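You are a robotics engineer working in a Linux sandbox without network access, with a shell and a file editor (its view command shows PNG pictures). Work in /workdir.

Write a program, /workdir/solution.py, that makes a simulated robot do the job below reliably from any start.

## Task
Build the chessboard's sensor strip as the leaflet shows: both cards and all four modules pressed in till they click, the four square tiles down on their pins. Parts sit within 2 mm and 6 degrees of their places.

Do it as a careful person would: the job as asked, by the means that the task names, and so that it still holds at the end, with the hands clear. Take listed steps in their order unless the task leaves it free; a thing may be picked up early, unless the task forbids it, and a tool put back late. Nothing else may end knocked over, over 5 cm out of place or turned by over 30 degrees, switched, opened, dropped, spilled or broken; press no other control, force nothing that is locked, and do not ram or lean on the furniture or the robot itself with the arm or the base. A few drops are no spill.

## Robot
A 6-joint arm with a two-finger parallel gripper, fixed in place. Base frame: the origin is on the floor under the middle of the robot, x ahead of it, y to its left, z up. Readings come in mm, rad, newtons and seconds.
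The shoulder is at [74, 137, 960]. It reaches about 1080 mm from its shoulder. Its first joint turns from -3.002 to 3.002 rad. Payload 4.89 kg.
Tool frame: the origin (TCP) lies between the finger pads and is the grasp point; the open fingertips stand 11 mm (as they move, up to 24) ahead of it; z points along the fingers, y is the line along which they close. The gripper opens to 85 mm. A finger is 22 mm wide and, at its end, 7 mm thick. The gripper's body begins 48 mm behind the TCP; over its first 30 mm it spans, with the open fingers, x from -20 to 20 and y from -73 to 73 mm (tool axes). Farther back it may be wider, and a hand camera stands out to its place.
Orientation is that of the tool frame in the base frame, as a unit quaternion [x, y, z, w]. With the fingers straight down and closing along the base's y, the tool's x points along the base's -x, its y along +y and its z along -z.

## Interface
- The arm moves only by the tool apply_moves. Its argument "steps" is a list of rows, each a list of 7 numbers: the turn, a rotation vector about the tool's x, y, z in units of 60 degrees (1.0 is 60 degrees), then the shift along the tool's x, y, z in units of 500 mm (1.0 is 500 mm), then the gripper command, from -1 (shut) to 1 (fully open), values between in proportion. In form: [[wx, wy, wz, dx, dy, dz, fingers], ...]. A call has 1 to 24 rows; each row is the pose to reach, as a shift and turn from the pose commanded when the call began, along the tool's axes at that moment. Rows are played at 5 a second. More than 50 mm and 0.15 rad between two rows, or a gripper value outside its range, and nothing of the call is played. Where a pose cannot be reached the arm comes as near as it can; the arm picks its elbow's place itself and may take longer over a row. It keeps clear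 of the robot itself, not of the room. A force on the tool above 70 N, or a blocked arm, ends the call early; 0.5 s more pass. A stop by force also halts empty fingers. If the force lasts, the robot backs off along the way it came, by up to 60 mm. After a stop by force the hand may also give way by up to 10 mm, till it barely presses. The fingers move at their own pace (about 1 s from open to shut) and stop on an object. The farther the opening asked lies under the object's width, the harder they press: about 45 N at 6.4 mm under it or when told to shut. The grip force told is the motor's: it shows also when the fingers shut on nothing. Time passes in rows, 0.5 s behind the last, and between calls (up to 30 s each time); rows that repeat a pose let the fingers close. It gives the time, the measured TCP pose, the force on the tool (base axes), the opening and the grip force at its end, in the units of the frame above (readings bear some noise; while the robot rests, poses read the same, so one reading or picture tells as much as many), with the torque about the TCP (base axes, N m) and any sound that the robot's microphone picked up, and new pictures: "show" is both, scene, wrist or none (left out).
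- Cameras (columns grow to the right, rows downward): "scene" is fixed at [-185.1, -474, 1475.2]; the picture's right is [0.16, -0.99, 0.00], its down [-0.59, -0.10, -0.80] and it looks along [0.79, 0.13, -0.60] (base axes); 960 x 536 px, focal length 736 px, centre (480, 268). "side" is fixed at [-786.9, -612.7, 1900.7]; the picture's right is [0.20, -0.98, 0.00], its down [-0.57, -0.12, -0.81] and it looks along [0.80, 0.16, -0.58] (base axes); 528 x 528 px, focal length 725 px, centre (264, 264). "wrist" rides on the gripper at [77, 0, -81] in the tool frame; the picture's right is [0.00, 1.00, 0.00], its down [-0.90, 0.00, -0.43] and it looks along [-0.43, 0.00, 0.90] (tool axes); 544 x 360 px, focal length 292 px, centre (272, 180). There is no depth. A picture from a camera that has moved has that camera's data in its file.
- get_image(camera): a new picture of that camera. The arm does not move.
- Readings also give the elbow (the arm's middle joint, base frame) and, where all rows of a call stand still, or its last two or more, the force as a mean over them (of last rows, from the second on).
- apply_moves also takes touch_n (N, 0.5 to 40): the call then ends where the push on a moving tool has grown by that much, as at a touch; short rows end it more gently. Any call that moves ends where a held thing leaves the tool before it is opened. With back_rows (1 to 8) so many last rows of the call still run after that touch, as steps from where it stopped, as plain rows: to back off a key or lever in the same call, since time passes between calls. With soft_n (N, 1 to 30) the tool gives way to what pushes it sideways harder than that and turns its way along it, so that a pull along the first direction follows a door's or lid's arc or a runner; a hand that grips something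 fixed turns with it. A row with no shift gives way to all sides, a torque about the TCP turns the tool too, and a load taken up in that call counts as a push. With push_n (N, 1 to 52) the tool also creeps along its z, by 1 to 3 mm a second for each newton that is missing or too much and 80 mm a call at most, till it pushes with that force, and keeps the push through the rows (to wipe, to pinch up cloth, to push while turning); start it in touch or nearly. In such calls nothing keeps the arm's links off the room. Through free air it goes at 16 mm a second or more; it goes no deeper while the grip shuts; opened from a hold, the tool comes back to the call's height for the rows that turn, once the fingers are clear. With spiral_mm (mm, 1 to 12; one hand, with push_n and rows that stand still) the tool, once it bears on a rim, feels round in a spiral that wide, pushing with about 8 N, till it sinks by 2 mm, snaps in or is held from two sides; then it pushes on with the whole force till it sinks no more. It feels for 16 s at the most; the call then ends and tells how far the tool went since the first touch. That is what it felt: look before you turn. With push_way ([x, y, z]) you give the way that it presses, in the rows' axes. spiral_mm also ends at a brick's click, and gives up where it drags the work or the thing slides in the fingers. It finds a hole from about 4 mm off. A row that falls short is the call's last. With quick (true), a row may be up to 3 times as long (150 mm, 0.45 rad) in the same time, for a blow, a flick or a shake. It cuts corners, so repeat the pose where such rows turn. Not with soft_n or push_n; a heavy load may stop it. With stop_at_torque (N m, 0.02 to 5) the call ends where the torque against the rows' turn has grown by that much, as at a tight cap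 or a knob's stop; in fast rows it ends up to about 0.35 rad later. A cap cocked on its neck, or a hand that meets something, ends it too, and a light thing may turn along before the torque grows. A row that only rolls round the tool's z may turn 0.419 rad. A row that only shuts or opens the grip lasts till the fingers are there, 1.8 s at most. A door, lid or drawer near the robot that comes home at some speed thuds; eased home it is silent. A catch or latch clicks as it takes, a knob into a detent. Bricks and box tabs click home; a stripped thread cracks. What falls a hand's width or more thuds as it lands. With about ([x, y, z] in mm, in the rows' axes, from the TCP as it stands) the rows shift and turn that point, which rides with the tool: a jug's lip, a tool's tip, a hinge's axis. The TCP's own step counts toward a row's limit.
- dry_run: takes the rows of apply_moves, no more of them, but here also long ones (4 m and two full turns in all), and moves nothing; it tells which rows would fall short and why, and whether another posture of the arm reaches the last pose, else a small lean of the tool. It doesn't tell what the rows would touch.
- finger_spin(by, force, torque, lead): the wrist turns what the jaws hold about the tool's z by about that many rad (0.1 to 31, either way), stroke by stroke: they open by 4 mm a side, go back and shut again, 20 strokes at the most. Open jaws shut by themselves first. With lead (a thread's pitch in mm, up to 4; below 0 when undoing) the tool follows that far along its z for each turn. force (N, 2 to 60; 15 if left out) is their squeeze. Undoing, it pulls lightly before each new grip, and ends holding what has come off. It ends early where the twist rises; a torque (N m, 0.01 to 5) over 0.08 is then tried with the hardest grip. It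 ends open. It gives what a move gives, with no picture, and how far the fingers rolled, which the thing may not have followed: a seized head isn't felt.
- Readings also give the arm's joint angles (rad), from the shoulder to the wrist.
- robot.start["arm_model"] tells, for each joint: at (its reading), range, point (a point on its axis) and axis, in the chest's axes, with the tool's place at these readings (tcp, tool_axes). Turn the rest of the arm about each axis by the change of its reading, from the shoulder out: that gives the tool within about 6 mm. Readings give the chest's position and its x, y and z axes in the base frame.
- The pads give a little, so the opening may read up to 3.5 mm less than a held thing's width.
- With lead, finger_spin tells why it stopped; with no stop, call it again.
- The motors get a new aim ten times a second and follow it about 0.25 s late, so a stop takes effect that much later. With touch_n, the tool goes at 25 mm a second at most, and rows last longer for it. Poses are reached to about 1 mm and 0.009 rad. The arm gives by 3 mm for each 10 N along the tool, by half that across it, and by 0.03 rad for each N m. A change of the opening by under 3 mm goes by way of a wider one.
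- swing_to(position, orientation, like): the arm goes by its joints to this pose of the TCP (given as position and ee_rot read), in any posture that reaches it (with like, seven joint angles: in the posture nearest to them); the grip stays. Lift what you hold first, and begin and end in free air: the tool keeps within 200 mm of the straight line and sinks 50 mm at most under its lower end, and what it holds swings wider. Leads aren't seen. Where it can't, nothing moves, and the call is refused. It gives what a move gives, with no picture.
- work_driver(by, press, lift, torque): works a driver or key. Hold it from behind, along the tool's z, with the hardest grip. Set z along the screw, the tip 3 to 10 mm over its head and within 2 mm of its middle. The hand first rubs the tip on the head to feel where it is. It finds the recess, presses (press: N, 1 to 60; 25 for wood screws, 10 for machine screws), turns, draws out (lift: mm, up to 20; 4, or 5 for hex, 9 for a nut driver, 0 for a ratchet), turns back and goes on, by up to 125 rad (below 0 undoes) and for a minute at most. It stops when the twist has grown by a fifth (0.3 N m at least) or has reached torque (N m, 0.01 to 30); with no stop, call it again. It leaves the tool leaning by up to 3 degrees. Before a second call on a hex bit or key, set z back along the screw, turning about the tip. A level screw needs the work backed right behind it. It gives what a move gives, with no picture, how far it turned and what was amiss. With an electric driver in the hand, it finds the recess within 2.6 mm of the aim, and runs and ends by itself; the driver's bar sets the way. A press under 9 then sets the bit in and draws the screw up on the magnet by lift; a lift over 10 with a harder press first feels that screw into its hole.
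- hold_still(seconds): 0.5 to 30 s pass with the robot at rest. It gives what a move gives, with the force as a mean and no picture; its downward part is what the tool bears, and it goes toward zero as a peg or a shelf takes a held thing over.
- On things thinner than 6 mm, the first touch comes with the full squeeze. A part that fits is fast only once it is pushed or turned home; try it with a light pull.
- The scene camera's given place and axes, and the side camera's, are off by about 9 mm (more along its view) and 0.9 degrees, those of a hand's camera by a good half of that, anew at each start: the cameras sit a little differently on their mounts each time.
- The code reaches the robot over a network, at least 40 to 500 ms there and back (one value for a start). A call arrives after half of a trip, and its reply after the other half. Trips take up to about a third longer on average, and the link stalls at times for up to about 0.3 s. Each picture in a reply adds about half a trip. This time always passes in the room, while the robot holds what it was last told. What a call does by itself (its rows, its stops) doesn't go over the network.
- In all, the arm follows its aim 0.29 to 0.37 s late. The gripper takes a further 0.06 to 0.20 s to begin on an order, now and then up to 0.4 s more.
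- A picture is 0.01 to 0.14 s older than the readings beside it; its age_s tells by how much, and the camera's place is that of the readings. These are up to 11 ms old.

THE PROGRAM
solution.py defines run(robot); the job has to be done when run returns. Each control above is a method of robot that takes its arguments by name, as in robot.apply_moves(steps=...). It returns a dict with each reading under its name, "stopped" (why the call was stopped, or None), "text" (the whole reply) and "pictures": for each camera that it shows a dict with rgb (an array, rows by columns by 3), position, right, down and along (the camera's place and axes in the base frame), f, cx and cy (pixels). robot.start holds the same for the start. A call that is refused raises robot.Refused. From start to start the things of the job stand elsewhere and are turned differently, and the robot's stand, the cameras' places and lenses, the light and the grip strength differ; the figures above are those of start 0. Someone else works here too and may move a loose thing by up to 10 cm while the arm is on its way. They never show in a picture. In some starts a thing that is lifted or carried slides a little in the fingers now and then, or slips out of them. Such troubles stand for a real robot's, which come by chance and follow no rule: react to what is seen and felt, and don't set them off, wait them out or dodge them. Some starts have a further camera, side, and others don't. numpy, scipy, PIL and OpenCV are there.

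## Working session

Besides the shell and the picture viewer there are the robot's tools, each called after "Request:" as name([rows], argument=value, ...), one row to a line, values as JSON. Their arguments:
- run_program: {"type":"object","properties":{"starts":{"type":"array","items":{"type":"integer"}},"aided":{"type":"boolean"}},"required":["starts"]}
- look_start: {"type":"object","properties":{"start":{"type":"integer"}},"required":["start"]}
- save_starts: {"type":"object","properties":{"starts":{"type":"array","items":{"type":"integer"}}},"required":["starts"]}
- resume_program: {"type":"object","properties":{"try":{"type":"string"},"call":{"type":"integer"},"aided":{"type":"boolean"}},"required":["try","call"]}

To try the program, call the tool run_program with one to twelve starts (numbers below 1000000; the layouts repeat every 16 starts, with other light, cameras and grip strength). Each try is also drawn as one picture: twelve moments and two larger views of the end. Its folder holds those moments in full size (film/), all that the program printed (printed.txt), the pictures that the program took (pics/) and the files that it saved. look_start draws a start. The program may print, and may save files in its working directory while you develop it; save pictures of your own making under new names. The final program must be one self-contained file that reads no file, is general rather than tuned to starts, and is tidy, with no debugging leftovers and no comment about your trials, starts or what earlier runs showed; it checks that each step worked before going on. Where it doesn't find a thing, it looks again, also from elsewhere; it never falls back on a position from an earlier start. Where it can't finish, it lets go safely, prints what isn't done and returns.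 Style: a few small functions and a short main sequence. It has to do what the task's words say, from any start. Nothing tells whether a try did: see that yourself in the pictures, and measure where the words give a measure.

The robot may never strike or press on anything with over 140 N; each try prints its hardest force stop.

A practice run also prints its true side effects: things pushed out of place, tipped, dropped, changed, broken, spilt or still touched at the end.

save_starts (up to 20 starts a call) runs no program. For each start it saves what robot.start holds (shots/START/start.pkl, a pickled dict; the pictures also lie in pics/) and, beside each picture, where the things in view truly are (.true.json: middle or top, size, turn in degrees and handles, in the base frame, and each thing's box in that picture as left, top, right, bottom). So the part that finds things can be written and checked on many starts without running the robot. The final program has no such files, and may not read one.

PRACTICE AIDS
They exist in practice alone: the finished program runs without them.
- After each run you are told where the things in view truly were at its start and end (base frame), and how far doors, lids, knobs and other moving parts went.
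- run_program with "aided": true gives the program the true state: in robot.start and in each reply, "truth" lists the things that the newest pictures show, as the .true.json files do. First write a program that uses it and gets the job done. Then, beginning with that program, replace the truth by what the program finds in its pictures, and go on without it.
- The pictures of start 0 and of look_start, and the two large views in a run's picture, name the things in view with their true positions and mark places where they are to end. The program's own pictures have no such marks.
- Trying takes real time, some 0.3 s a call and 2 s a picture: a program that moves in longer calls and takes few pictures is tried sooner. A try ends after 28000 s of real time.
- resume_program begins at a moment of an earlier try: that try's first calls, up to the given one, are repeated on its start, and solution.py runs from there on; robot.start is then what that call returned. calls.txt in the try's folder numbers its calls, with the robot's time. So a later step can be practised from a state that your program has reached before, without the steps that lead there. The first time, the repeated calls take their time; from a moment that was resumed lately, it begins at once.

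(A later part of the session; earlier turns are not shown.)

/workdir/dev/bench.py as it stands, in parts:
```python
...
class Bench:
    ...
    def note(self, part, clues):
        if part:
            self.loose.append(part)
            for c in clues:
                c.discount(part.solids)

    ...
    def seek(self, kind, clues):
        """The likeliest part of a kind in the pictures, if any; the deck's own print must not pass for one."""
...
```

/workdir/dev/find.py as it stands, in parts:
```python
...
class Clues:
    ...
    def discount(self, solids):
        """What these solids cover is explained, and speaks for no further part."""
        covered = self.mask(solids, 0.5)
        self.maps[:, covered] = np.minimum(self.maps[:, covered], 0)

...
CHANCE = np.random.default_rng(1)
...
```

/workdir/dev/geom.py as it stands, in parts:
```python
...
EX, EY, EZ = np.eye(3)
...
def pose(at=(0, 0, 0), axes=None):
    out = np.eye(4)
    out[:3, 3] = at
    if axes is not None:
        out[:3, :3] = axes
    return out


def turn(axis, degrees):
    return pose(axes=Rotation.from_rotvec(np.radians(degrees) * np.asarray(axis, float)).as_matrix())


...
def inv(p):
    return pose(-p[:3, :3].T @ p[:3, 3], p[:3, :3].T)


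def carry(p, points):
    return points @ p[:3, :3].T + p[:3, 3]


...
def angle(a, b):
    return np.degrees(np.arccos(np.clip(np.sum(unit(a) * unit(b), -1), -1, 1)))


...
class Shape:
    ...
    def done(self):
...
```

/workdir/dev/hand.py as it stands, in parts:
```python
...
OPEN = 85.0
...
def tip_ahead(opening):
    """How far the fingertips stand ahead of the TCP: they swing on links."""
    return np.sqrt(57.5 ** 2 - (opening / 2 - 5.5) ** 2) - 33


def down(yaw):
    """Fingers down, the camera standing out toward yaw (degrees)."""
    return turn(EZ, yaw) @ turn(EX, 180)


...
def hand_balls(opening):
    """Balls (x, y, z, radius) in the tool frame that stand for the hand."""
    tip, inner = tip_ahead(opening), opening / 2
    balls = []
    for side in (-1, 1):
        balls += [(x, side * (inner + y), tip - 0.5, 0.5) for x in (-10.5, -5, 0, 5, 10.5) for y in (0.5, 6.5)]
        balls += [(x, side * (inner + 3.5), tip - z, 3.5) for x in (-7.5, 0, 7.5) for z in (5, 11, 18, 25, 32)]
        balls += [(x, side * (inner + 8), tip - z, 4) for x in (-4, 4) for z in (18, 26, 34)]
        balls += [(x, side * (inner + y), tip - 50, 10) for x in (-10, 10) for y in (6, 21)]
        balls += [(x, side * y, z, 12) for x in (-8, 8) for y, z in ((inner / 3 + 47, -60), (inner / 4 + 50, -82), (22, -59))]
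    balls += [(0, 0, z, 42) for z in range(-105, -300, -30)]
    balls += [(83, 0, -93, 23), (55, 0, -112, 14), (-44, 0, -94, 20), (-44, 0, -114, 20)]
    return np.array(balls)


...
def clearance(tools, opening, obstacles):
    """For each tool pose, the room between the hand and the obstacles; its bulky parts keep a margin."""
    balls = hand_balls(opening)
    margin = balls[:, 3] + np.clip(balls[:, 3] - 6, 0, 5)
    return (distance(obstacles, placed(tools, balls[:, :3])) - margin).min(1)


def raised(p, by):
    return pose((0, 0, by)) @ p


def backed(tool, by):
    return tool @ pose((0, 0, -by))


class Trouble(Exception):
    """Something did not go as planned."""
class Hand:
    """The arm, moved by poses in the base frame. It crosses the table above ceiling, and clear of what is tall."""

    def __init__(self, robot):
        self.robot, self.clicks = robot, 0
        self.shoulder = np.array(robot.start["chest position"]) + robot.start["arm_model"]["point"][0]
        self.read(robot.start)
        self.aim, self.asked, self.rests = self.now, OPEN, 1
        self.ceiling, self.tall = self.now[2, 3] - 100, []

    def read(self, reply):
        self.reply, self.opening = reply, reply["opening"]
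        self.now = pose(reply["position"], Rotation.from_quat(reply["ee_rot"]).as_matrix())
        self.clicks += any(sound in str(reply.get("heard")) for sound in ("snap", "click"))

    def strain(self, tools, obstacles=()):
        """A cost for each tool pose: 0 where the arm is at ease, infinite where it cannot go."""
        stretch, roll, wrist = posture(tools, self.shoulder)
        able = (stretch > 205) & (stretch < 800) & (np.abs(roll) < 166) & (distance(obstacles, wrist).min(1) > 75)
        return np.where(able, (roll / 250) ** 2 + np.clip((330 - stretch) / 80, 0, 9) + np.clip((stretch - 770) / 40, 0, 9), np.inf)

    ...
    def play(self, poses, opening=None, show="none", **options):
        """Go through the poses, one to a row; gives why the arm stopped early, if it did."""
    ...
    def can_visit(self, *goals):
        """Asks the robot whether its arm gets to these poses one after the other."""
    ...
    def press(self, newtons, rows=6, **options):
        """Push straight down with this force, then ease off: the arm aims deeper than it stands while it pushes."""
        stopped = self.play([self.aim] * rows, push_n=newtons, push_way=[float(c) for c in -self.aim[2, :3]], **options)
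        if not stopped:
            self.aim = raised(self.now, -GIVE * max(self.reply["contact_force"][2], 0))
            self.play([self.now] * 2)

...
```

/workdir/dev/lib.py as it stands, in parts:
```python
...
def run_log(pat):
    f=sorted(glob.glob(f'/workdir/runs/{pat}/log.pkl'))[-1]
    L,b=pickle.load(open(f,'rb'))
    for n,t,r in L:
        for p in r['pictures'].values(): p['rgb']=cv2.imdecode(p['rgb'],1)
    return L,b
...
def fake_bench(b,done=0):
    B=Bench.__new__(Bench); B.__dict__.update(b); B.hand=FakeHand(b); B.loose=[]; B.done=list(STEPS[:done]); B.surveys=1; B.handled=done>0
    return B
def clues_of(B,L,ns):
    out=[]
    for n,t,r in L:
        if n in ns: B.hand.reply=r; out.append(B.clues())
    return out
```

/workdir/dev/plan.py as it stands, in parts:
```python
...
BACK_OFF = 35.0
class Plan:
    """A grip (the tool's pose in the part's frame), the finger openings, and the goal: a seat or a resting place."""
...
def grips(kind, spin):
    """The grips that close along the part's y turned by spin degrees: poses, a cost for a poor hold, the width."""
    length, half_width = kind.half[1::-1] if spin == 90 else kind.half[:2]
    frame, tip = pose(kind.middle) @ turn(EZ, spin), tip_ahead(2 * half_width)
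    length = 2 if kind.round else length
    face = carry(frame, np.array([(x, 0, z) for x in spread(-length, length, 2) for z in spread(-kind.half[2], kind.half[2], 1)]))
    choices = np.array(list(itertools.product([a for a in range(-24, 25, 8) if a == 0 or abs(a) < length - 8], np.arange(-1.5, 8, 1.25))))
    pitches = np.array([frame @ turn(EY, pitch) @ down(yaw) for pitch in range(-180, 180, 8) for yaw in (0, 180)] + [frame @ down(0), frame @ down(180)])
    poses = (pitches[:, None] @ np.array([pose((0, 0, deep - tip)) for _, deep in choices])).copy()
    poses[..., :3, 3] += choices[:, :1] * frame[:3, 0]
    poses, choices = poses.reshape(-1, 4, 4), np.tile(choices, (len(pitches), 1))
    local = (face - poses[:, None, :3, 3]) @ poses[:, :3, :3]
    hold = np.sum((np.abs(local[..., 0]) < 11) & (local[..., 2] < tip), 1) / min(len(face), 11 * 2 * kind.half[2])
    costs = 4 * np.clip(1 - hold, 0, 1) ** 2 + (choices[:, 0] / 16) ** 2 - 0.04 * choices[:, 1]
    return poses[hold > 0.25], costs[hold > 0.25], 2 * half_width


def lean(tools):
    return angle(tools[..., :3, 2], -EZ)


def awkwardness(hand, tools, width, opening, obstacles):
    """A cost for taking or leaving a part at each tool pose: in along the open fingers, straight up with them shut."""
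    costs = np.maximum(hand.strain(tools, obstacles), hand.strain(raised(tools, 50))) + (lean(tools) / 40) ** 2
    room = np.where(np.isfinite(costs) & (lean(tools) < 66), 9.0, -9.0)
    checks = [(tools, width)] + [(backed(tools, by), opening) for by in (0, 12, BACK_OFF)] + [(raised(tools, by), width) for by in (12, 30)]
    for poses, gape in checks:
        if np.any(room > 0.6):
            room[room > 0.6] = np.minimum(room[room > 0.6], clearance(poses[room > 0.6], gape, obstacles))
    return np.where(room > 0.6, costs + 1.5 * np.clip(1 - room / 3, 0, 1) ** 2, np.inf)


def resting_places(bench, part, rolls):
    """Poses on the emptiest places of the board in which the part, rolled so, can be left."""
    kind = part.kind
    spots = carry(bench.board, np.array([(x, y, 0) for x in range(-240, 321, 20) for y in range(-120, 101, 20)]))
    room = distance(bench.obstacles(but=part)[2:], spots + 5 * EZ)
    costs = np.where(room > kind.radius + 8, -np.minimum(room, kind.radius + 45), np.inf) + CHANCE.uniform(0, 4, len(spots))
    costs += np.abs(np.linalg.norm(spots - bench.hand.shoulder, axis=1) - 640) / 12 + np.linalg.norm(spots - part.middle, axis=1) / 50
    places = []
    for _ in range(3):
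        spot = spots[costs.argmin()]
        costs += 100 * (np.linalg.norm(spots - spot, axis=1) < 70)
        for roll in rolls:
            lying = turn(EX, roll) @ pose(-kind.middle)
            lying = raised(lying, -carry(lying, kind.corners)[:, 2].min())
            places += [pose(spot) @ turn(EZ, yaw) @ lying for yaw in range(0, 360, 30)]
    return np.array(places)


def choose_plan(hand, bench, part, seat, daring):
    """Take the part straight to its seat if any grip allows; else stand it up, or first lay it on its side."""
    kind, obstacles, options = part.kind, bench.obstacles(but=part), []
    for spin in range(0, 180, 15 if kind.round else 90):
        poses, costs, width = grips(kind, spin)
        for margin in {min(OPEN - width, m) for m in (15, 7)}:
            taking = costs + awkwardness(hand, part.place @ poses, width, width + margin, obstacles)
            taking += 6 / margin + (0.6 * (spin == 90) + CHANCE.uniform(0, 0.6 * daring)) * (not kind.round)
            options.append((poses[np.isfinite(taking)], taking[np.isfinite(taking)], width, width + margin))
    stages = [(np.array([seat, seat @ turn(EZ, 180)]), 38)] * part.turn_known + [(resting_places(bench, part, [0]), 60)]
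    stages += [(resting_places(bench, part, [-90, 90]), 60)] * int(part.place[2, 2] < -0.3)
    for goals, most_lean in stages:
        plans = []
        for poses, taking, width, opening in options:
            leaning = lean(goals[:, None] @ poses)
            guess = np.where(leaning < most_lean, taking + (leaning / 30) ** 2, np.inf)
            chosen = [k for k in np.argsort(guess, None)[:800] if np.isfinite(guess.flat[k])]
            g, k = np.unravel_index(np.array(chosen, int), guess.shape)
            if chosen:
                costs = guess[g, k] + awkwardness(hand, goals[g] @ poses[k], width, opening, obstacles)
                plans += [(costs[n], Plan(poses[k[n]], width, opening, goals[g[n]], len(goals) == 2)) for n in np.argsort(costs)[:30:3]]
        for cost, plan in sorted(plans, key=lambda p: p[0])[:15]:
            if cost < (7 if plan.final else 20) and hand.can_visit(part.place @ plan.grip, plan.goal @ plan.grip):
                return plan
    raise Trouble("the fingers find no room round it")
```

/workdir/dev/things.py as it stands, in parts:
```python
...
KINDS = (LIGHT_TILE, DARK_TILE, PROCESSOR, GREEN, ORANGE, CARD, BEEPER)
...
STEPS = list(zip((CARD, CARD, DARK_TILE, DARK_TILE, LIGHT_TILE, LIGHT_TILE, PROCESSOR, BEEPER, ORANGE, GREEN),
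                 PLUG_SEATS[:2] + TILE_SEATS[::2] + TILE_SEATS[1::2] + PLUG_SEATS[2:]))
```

```bash
cd /workdir; python - <<'E'
import re
for l in open('runs/016_start0/dbg.txt'):
    l=re.sub(r'\s+',' ',l).replace('heard None','').replace('stopped in row','st')
    l=re.sub(r' st \d+: the force.*?got',' touched',l); l=re.sub(r'open [\d.]+','',l)
    print(l[:150])
E
```

```text
above rel [ 0.5 0.7 20.3 0.1 -0.2 0.1] F [0.5, 0.1, -0.8] -0.02   (801.0, 0.0, 1) 
feel 0 rel [ 0.7 -0.1 4.6 -0. -0.2 -0. ] F [-0.8, -1.1, 0.1] 0.0   (786.0, 1.0, 1) 
 press4 rel [ 0.8 -0. 4.4 0.1 -0.2 -0. ] F [-0.7, 0.5, 1.3] 0.0   (785.0, 1.0, 1) 
feel 4 rel [ 0.6 -0. 4.6 -0.2 -0. 4.1] F [-0.7, 1.0, 0.8] -0.04   (786.0, 5.0, 1) 
 press4 rel [ 1. -0.5 4.3 -0.2 -0. 4.1] F [-0.9, 0.3, 0.7] -0.01   (785.0, 5.0, 1) 
feel 8 rel [-0.7 0.8 7.2 -0.1 0.1 7.7] F [0.8, -0.2, 0.7] 0.0   (787.0, 16.0, 1) 
 press4 rel [-0.9 0.5 7.2 -0.2 0.1 7.7] F [0.4, -0.1, 0.1] 0.01   (787.0, 16.0, 1) 
feel 12 rel [ 0.2 0.4 7.3 0.4 -0.2 12.3] F [-0.1, -0.5, 0.2] 0.01   (787.0, 20.0, 1) 
 press4 rel [-0.6 0.1 7.3 0.1 -0. 12.3] F [0.1, 0.1, 0.7] 0.03   (787.0, 20.0, 1) 
feel 16 rel [-0.9 0.2 7.4 0.1 -0.1 15.8] F [0.3, -0.9, 0.4] 0.04   (787.0, 24.0, 1) 
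 press4 rel [-0.3 1.1 7.4 0.1 -0.1 15.8] F [-0.1, -0.7, 1.2] 0.03   (787.0, 24.0, 1) 
feel 25 rel [ 0. 0.4 7.2 0.1 -0.1 25.1] F [-0.8, 0.1, 0.6] 0.0   (787.0, 33.0, 1) 
 press4 rel [-0.3 0.1 7.2 0.1 -0.1 25.1] F [-0.5, -0.3, 2.7] 0.0   (786.0, 33.0, 1) 
feel 40 rel [ 0.5 0.5 7.4 -0.1 0.4 40.3] F [0.0, -0.7, 0.6] 0.04   (787.0, 48.0, 1) 
 press4 rel [ 0.4 0.7 7.4 -0.1 0.5 40.3] F [0.0, -0.6, 0.4] -0.01   (787.0, 48.0, 1) 
feel -4 rel [ 0.2 0.4 6.8 0.2 -0.1 -4. ] F [-1.2, -0.1, 0.4] 0.0   (786.0, 4.0, 1) 
 press4 rel [-0.1 0.7 6.8 0. -0.1 -4. ] F [-2.7, 0.5, 3.4] 0.02   (786.0, 4.0, 1) 
feel -8 rel [ 0.2 0.2 6.6 0.2 -0. -8.1] F [-0.2, -0.7, 1.4] -0.02   (786.0, 0.0, 1) 
 press4 rel [ 0.3 0.1 6.4 -0. -0.2 -8.1] F [-1.6, -0.4, 0.2] 0.02   (786.0, 0.0, 1) 
feel -12 rel [ 0.4 -0.4 6.5 -0. 0. -12.1] F [-0.1, -1.5, 0.5] 0.02   (786.0, -4.0, 1) 
 press4 rel [ 0.3 -1.3 6.1 -0.1 -0.1 -12.1] F [-1.9, -1.9, 1.4] -0.03   (786.0, -4.0, 1) 
feel 0 rel [ 0.7 -0.4 6.6 -0.2 -0. 0.1] F [-1.1, 0.6, 0.7] 0.0   (786.0, 8.0, 1) 
 press4 rel [ 0.8 -0.2 6.6 -0.3 0. 0.1] F [-2.5, 0.9, 1.6] 0.0   (786.0, 8.0, 1) 
feel 8 rel [ 0.7 0.4 7.2 0.3 -0.2 7.8] F [-0.7, -0.4, 1.0] 0.01   (787.0, 16.0, 1) 
 press4 rel [ 0.8 -0.3 6.7 0.3 -0.2 7.8] F [0.5, 1.4, 2.3] 0.0   (786.0, 16.0, 1) 
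 opened rel [ 0.6 -0.5 5.9 0.3 -0.2 7.8] F [-0.1, -0.7, 0.4] 0.03   (782.0, 0.0, 0) 
 risen rel [ 0.9 0.7 30.6 0.3 -0.2 7.8] F [0.1, 0.6, 0.3] -0.02   (782.0, 0.0, 0) 
 on top True 1 
 pressed rel [ 0.2 -1. 17.7 -0.1 -0.2 -0.4] F [0.2, 0.2, -0.2] 0.03   (781.0, 0.0, 0) 
 regrip rel [-0.5 -0.7 0.6 0. 0.1 0.2] F [-1.0, 1.1, 1.2] 0.06   (781.0, 0.0, 0) 
 pull 4 True rel [-0.6 -0.5 1.5 0.2 0.2 0.1] F [0.6, 0.2, 2.3] 0.0 heard pop  (782.0, 0.0, 0) 
 pull 8 False rel [ 1. -0.2 14.6 0.1 0.2 0.1] F [0.3, 0.8, -0.5] -0.02   (795.0, 0.0, 0) 
feel 12 rel [-0.5 -0.9 5.5 -0.2 -0.2 11.9] F [-0.9, -0.4, 1.2] 0.01   (786.0, 12.0, 0) 
 press4 rel [-0.1 -0.7 5.3 -0.2 -0.2 11.9] F [-1.2, 1.2, 3.1] -0.02   (786.0, 12.0, 0) 
 opened rel [ 0.2 -0.8 5.5 -0.2 -0.2 11.9] F [-0.6, 0.1, 0.3] 0.02   (782.0, 1.0, 0) 
 risen rel [ 0. 0.2 30.6 -0.2 -0.2 11.9] F [-0.3, -0.3, 0.5] -0.01   (782.0, 1.0, 0) 
 on top True 2 
 pressed rel [-0.2 -1.2 17.8 0. -0.5 -0.3] F [-0.8, 0.1, 1.0] 0.01   (781.0, 1.0, 0) 
 regrip rel [-0.7 -0.4 0.5 0.1 0.1 -0.2] F [-0.7, 1.0, 1.1] 0.06   (781.0, 1.0, 0) 
 pull 4 True rel [-0.5 -0.7 1.5 0.1 0.1 -0.3] F [0.6, 0.8, 1.2] 0.0 heard pop  (782.0, 1.0, 0) 
 pull 8 False rel [-0.5 -0.9 13.8 0.1 -0. -0.3] F [-0.3, 0.4, -0.7] 0.02   (794.0, 1.0, 0) 
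feel -6 rel [ 0.2 0. 4.7 -0. 0. -6. ] F [0.0, 0.8, 0.5] 0.01   (786.0, -6.0, 0) 
 press4 rel [-0. -0. 4.5 -0.1 0.2 -5.9] F [-0.2, 2.7, 1.6] 0.02   (785.0, -6.0, 0) 
 opened rel [ 0.2 0. 4.8 -0. 0. -6. ] F [-0.3, 0.2, 0.0] 0.0   (782.0, 0.0, 0) 
 risen rel [ 0.1 -0.3 29.2 0.1 0.1 -6. ] F [-1.0, 0.0, 0.1] 0.01   (782.0, 0.0, 0) 
 on top True 3 
 pressed rel [ 1.6 0.3 17.9 0. -0.1 0.4] F [0.6, -0.9, 0.4] -0.03   (781.0, 0.0, 0) 
 regrip rel [-0. -0.6 0.4 -0.1 -0.2 -0.1] F [-1.7, 1.8, 1.3] -0.02   (781.0, -1.0, 0) 
 pull 4 True rel [-0.2 -0.2 1.2 -0.2 -0.1 -0.1] F [-0.3, 0.9, 2.3] 0.01 heard pop  (782.0, 0.0, 0) 
 pull 8 False rel [-0.2 0.5 13.8 -0.2 -0.1 -0.1] F [0.7, -0.4, -0.1] 0.0   (794.0, -1.0, 0) 
feel 0 rel [-0.2 -0.4 -0.2 -0.2 -0.1 -0. ] F [0.5, -0.4, -1.7] 0.01 heard snap  (781.0, 0.0, 0) 
 press4 rel [-0.2 -0.3 -0.2 -0.3 -0.2 -0. ] F [-4.9, 1.4, 1.4] 0.0   (781.0, 0.0, 0) 
 opened rel [-0.1 -0.3 -0.2 -0.3 -0.2 -0. ] F [0.5, 0.2, 0.2] 0.0   (781.0, 0.0, 0) 
 risen rel [-0.4 0.6 24. -0.3 -0.2 -0. ] F [0.1, 0.6, -0.2] -0.02   (781.0, 0.0, 0) 
 on top True 4 
 pressed rel [-1.2 -1.7 16.8 0.1 0.1 -0.4] F [-1.1, -0.3, 0.4] -0.02   (781.0, 1.0, 0) 
 regrip rel [ 0.9 -0.4 0.7 -0.3 -0.3 0.1] F [-0.9, 1.3, 0.5] -0.04   (781.0, 1.0, 0) 
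 pull 4 True rel [ 1.2 -0.1 1.7 -0.1 -0.3 0.1] F [-0.4, 1.0, 2.2] -0.01 heard pop  (782.0, 1.0, 0) 
 pull 8 False rel [ 1.2 0.5 14.8 -0.1 -0.3 0.1] F [0.2, 0.1, -0.4] 0.0   (795.0, 1.0, 0) 
```

```bash
cd /workdir/dev
python - <<'E'
s=open('hand.py').read()
s=s.replace("self.robot, self.clicks = robot, 0","self.robot, self.latched = robot, 0")
s=s.replace('''        self.clicks += any(sound in str(reply.get("heard")) for sound in ("snap", "click"))
''','''        heard = str(reply.get("heard"))
        self.latched += heard.count("snap") + heard.count("click") - heard.count("pop")
''')
s=s.replace("self.play([self.now] * 2)","self.play([raised(self.now, -0.8)] * 2)")
s=s.replace('''        balls += [(x, side * (inner + 8), tip - z, 4) for x in (-4, 4) for z in (18, 26, 34)]
''','''        balls += [(x, side * (inner + y), tip - z, 4) for x in (-4, 4) for y, z in ((5.5, 8), (8, 15), (8, 24), (8, 34))]
''')
s=s.replace('''"""The arm, moved by poses in the base frame. It crosses the table above ceiling, and clear of what is tall."""''','''"""The arm, moved by poses in the base frame.

    It crosses the table above ceiling and clear of what is tall, and counts the latches that it hears shut and open."""''')
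open('hand.py','w').write(s)

s=open('plan.py').read()
s=s.replace("for pitch in range(-180, 180, 8) for yaw in (0, 180)] + [frame @ down(0), frame @ down(180)])","for pitch in range(-176, 180, 8) for yaw in (0, 180)])")
old=s[s.index("def awkwardness("):s.index("def resting_places(")]
s=s.replace(old,'''def effort(hand, tools, obstacles):
    """A cost for the arm's posture at each tool pose and on the way up from it."""
    costs = np.maximum(hand.strain(tools, obstacles), hand.strain(raised(tools, 50))) + (lean(tools) / 40) ** 2
    return np.where(lean(tools) < 66, costs, np.inf)


def crowding(tools, width, opening, obstacles):
    """A cost for the lack of room at each tool pose: in along the open fingers, straight up with them shut."""
    room = np.full(len(tools), 9.0)
    checks = [(tools, width)] + [(backed(tools, by), opening) for by in (0, 12, BACK_OFF)]
    for poses, gape in checks + [(raised(tools, by), width) for by in (12, 30)]:
        if np.any(room > 0.6):
            room[room > 0.6] = np.minimum(room[room > 0.6], clearance(poses[room > 0.6], gape, obstacles))
    return np.where(room > 0.6, 2.5 * np.clip(1 - room / 3, 0, 1) ** 2, np.inf)


''')
s=s.replace('''def resting_places(bench, part, rolls):
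    """Poses on the emptiest places of the board in which the part, rolled so, can be left."""''','''def resting_places(bench, part, attitudes):
    """Poses on the emptiest places of the board in which the part, with one of these attitudes, can be left."""''')
s=s.replace('''        for roll in rolls:
            lying = turn(EX, roll) @ pose(-kind.middle)
''','''        for attitude in attitudes:
            lying = pose(axes=attitude[:3, :3]) @ pose(-kind.middle)
''')
old=s[s.index("def choose_plan("):]
s=s.replace(old,'''def plans_for(hand, part, option, goals, most_lean, obstacles):
    """Yields (cost, grip, goal) for the best few grips of one option that are possible at both ends."""
    poses, costs, width, opening = option
    leaning = lean(goals[:, None] @ poses)
    costs = np.where(leaning < most_lean, costs + effort(hand, part.place @ poses, obstacles) + (leaning / 30) ** 2, np.inf)
    order, best = np.argsort(costs.min(0)), np.inf
    for batch in (order[first:first + 60] for first in range(0, len(order), 60)):
        if costs[:, batch[0]].min() >= best - 1:
            return
        totals = costs[:, batch] + crowding(part.place @ poses[batch], width, opening, obstacles)
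        g, k = np.nonzero(np.isfinite(totals))
        if len(g):
            totals = totals[g, k] + effort(hand, goals[g] @ poses[batch[k]], obstacles)
            for picks in np.array_split(np.argsort(totals)[:120], 4):
                if len(picks):
                    marks = totals[picks] + crowding(goals[g[picks]] @ poses[batch[k[picks]]], width, opening, obstacles)
                    best, n = min(best, marks.min()), picks[marks.argmin()]
                    yield marks.min(), poses[batch[k[n]]], goals[g[n]]


def goal_stages(bench, part, seat):
    """Yields the sorts of goal, the most useful first: its seat, standing on the board, on its side, and just elsewhere."""
    if seat is not None and part.turn_known:
        yield np.array([seat, seat @ turn(EZ, 180)]), True
    yield resting_places(bench, part, [np.eye(4)]), False
    if part.place[2, 2] < -0.3:
        yield resting_places(bench, part, [turn(EX, -90), turn(EX, 90)]), False
    yield resting_places(bench, part, [part.place]), False


def choose_plan(hand, bench, part, seat, daring):
    """The easiest way to the most useful goal; with daring, other grips than the first choice get a turn."""
    kind, obstacles, options = part.kind, bench.obstacles(but=part), []
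    for spin in range(0, 180, 30 if kind.round else 90):
        poses, costs, width = grips(kind, spin)
        for margin in {min(OPEN - width, m) for m in (15, 7)}:
            extra = 6 / margin + 0.6 * (spin == 90 and not kind.round) + CHANCE.uniform(0, 0.5 * daring)
            options.append((poses, costs + extra, width, width + margin))
    for goals, final in goal_stages(bench, part, seat):
        plans = [(cost, Plan(grip, *option[2:], goal, final)) for option in options
                 for cost, grip, goal in plans_for(hand, part, option, goals, 38 if final else 60, obstacles)]
        for cost, plan in sorted(plans, key=lambda pair: pair[0])[:15]:
            if cost < (7 + 0.5 * daring if final else 20) and hand.can_visit(part.place @ plan.grip, plan.goal @ plan.grip):
                return plan
    raise Trouble("the fingers find no room round it")
''')
open('plan.py','w').write(s)
E
cat > t_plan.py <<'E'
from lib import *
import json
def bench_at(pat,last):
    L,b=run_log(pat); B=fake_bench(b); C=clues_of(B,L,range(11,27))
    for c in C: c.discount(B.hand.tall)
    for kind in KINDS:
        for _ in range([k for k,_ in STEPS].count(kind)): B.note(B.seek(kind,C),C)
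    return B,L
def show_plan(B,p,seat):
    t=time.time()
    try:
        r=choose_plan(B.hand,B,p,seat,0); print(p.kind.name,carry(inv(B.board),p.middle).round(),'tilt',round(angle(p.place[:3,2],EZ)),'final' if r.final else 'rest %d'%angle(r.goal[:3,2],EZ),'w',round(r.width),round(r.opening),'lean',round(lean(p.place@r.grip)),round(lean(r.goal@r.grip)),carry(r.grip,tip_ahead(r.width)*EZ).round(1),round(time.time()-t,1))
    except Trouble as e: print(p.kind.name,carry(inv(B.board),p.middle).round(),'tilt',round(angle(p.place[:3,2],EZ)),'NONE',round(time.time()-t,1))
if __name__=='__main__':
  for s in sys.argv[1:]:
    B,L=bench_at(s,0); print('##',s); todo=list(B.loose)
    for kind,seat in STEPS:
        ps=[p for p in B.loose if p.kind is kind]
        if not ps: print('missing',kind.name); continue
        p=max(ps,key=lambda p:p.score); show_plan(B,p,B.carrier@seat); B.loose.remove(p); B.done.append((kind,seat))
E
nproc; for s in 3 5 6 7; do OMP_NUM_THREADS=1 python t_plan.py 015_start$s > /tmp/p$s.txt 2>&1 & done; wait; cat /tmp/p{3,5,6,7}.txt
```

```text
2
## 015_start3
sensor card [295. 182.  -4.] tilt 0 final w 80 85 lean 8 8 [-0.   0.8  5.5] 2.0
sensor card [ 340. -135.   12.] tilt 0 final w 20 35 lean 0 0 [ 0.  -0.   4.1] 4.1
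dark square tile [-164. -139.    5.] tilt 0 final w 53 68 lean 0 0 [ 0.  -0.   2.8] 2.2
dark square tile [-234.   -8.    5.] tilt 0 final w 53 68 lean 0 0 [ 0.  -0.   1.5] 2.3
light square tile [ -57. -104.    6.] tilt 0 final w 53 68 lean 0 0 [ 0.  -0.   1.5] 11.4
light square tile [ 36. 171.   0.] tilt 19 final w 53 68 lean 3 16 [-0.6 -0.   2.8] 3.0
processor module [ 153. -168.    6.] tilt 32 final w 20 35 lean 24 8 [-1.   0.   4.1] 2.9
beeper [316. -58.  12.] tilt 0 final w 24 39 lean 0 0 [ 0.  -0.   8.6] 11.5
orange terminal block [406.   2.  -6.] tilt 89 rest 89 w 24 31 lean 2 2 [-0.  -4.7 13.4] 4.6
green terminal block [  82. -190.    0.] tilt 0 final w 16 31 lean 0 0 [ 0.  -0.   6.4] 5.4
## 015_start5
sensor card [163. -46.  12.] tilt 0 final w 20 35 lean 0 0 [ 0.  -0.   4.1] 4.3
sensor card [278. 177.  -4.] tilt 89 rest 89 w 80 85 lean 2 2 [-0.  -6.  11.2] 3.5
dark square tile [-235.  -35.    5.] tilt 0 final w 53 68 lean 0 0 [ 0.  -0.   1.5] 2.4
dark square tile [-249.  161.    2.] tilt 27 final w 53 68 lean 3 24 [-0.  -7.1  2.9] 2.2
light square tile [-69. -86.   5.] tilt 0 final w 53 68 lean 0 0 [ 0.  -0.   1.5] 8.9
light square tile [-405.   41.   -0.] tilt 13 final w 53 68 lean 18 8 [-7.7  0.   2.8] 4.1
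processor module [203. 125.  12.] tilt 0 final w 20 35 lean 0 0 [ 0. -0.  4.] 4.8
beeper [ 155. -189.   -2.] tilt 0 final w 24 39 lean 8 8 [-0.6  0.3  7.4] 14.9
orange terminal block [ 398. -111.   -0.] tilt 0 final w 16 31 lean 0 0 [ 0.   0.  15.1] 2.0
green terminal block [-65. 192.  -1.] tilt 0 final w 16 31 lean 0 0 [0.  0.  6.4] 3.4
## 015_start6
sensor card [ 71. 140.  12.] tilt 0 final w 20 35 lean 0 0 [0.  0.  4.1] 3.6
sensor card [  84. -105.   12.] tilt 0 final w 20 35 lean 8 8 [ 0.7 -0.   6.7] 4.0
dark square tile [ -81. -108.    5.] tilt 0 final w 53 68 lean 0 0 [ 0.  -0.   2.8] 2.8
dark square tile [-312.  162.    3.] tilt 22 rest 21 w 53 68 lean 28 28 [-0.  -1.1  6. ] 6.1
light square tile [-357.  -35.    6.] tilt 0 final w 53 68 lean 0 0 [ 0.  -0.   1.5] 4.1
light square tile [-220. -124.    5.] tilt 0 final w 53 68 lean 0 0 [ 0.  -0.   1.5] 5.7
processor module [396. -91.   4.] tilt 28 final w 20 35 lean 20 8 [-1.  -0.   4.1] 3.1
beeper [310. 191.  -1.] tilt 0 final w 24 39 lean 8 8 [-1.  -0.   4.9] 13.7
orange terminal block [ 335. -100.   13.] tilt 0 final w 16 31 lean 0 0 [0.  0.  8.9] 4.1
green terminal block [ 140. -183.   -0.] tilt 0 final w 16 31 lean 0 0 [0.  0.  6.4] 3.3
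## 015_start7
sensor card [349. 140.  11.] tilt 0 final w 20 35 lean 0 0 [ 0.  -0.   4.1] 3.3
sensor card [424.  -6.  -5.] tilt 173 rest 172 w 20 35 lean 8 8 [ 0.2 -0.  14.9] 6.3
dark square tile [-256.  -14.    5.] tilt 0 final w 53 68 lean 0 0 [ 0.  -0.   1.5] 2.2
dark square tile [  49. -103.    5.] tilt 2 final w 53 68 lean 7 8 [ 0.1 -0.   4. ] 3.1
light square tile [-410.  -41.   -1.] tilt 12 final w 53 68 lean 6 8 [-0.3 -0.   2.8] 4.5
light square tile [-418.  102.   -7.] tilt 0 final w 53 60 lean 0 0 [-16.    0.    1.5] 6.1
processor module [260. 129.  11.] tilt 0 final w 20 35 lean 0 0 [ 0. -0.  4.] 4.4
beeper [219.  71.  12.] tilt 0 final w 24 39 lean 0 0 [ 0.  -0.   4.9] 9.5
orange terminal block [247. -46.  14.] tilt 4 final w 16 31 lean 4 0 [ 0.  -0.   6.4] 2.2
green terminal block [ 119. -180.   -1.] tilt 0 final w 16 31 lean 16 16 [-2.   0.   6.6] 1.3
```

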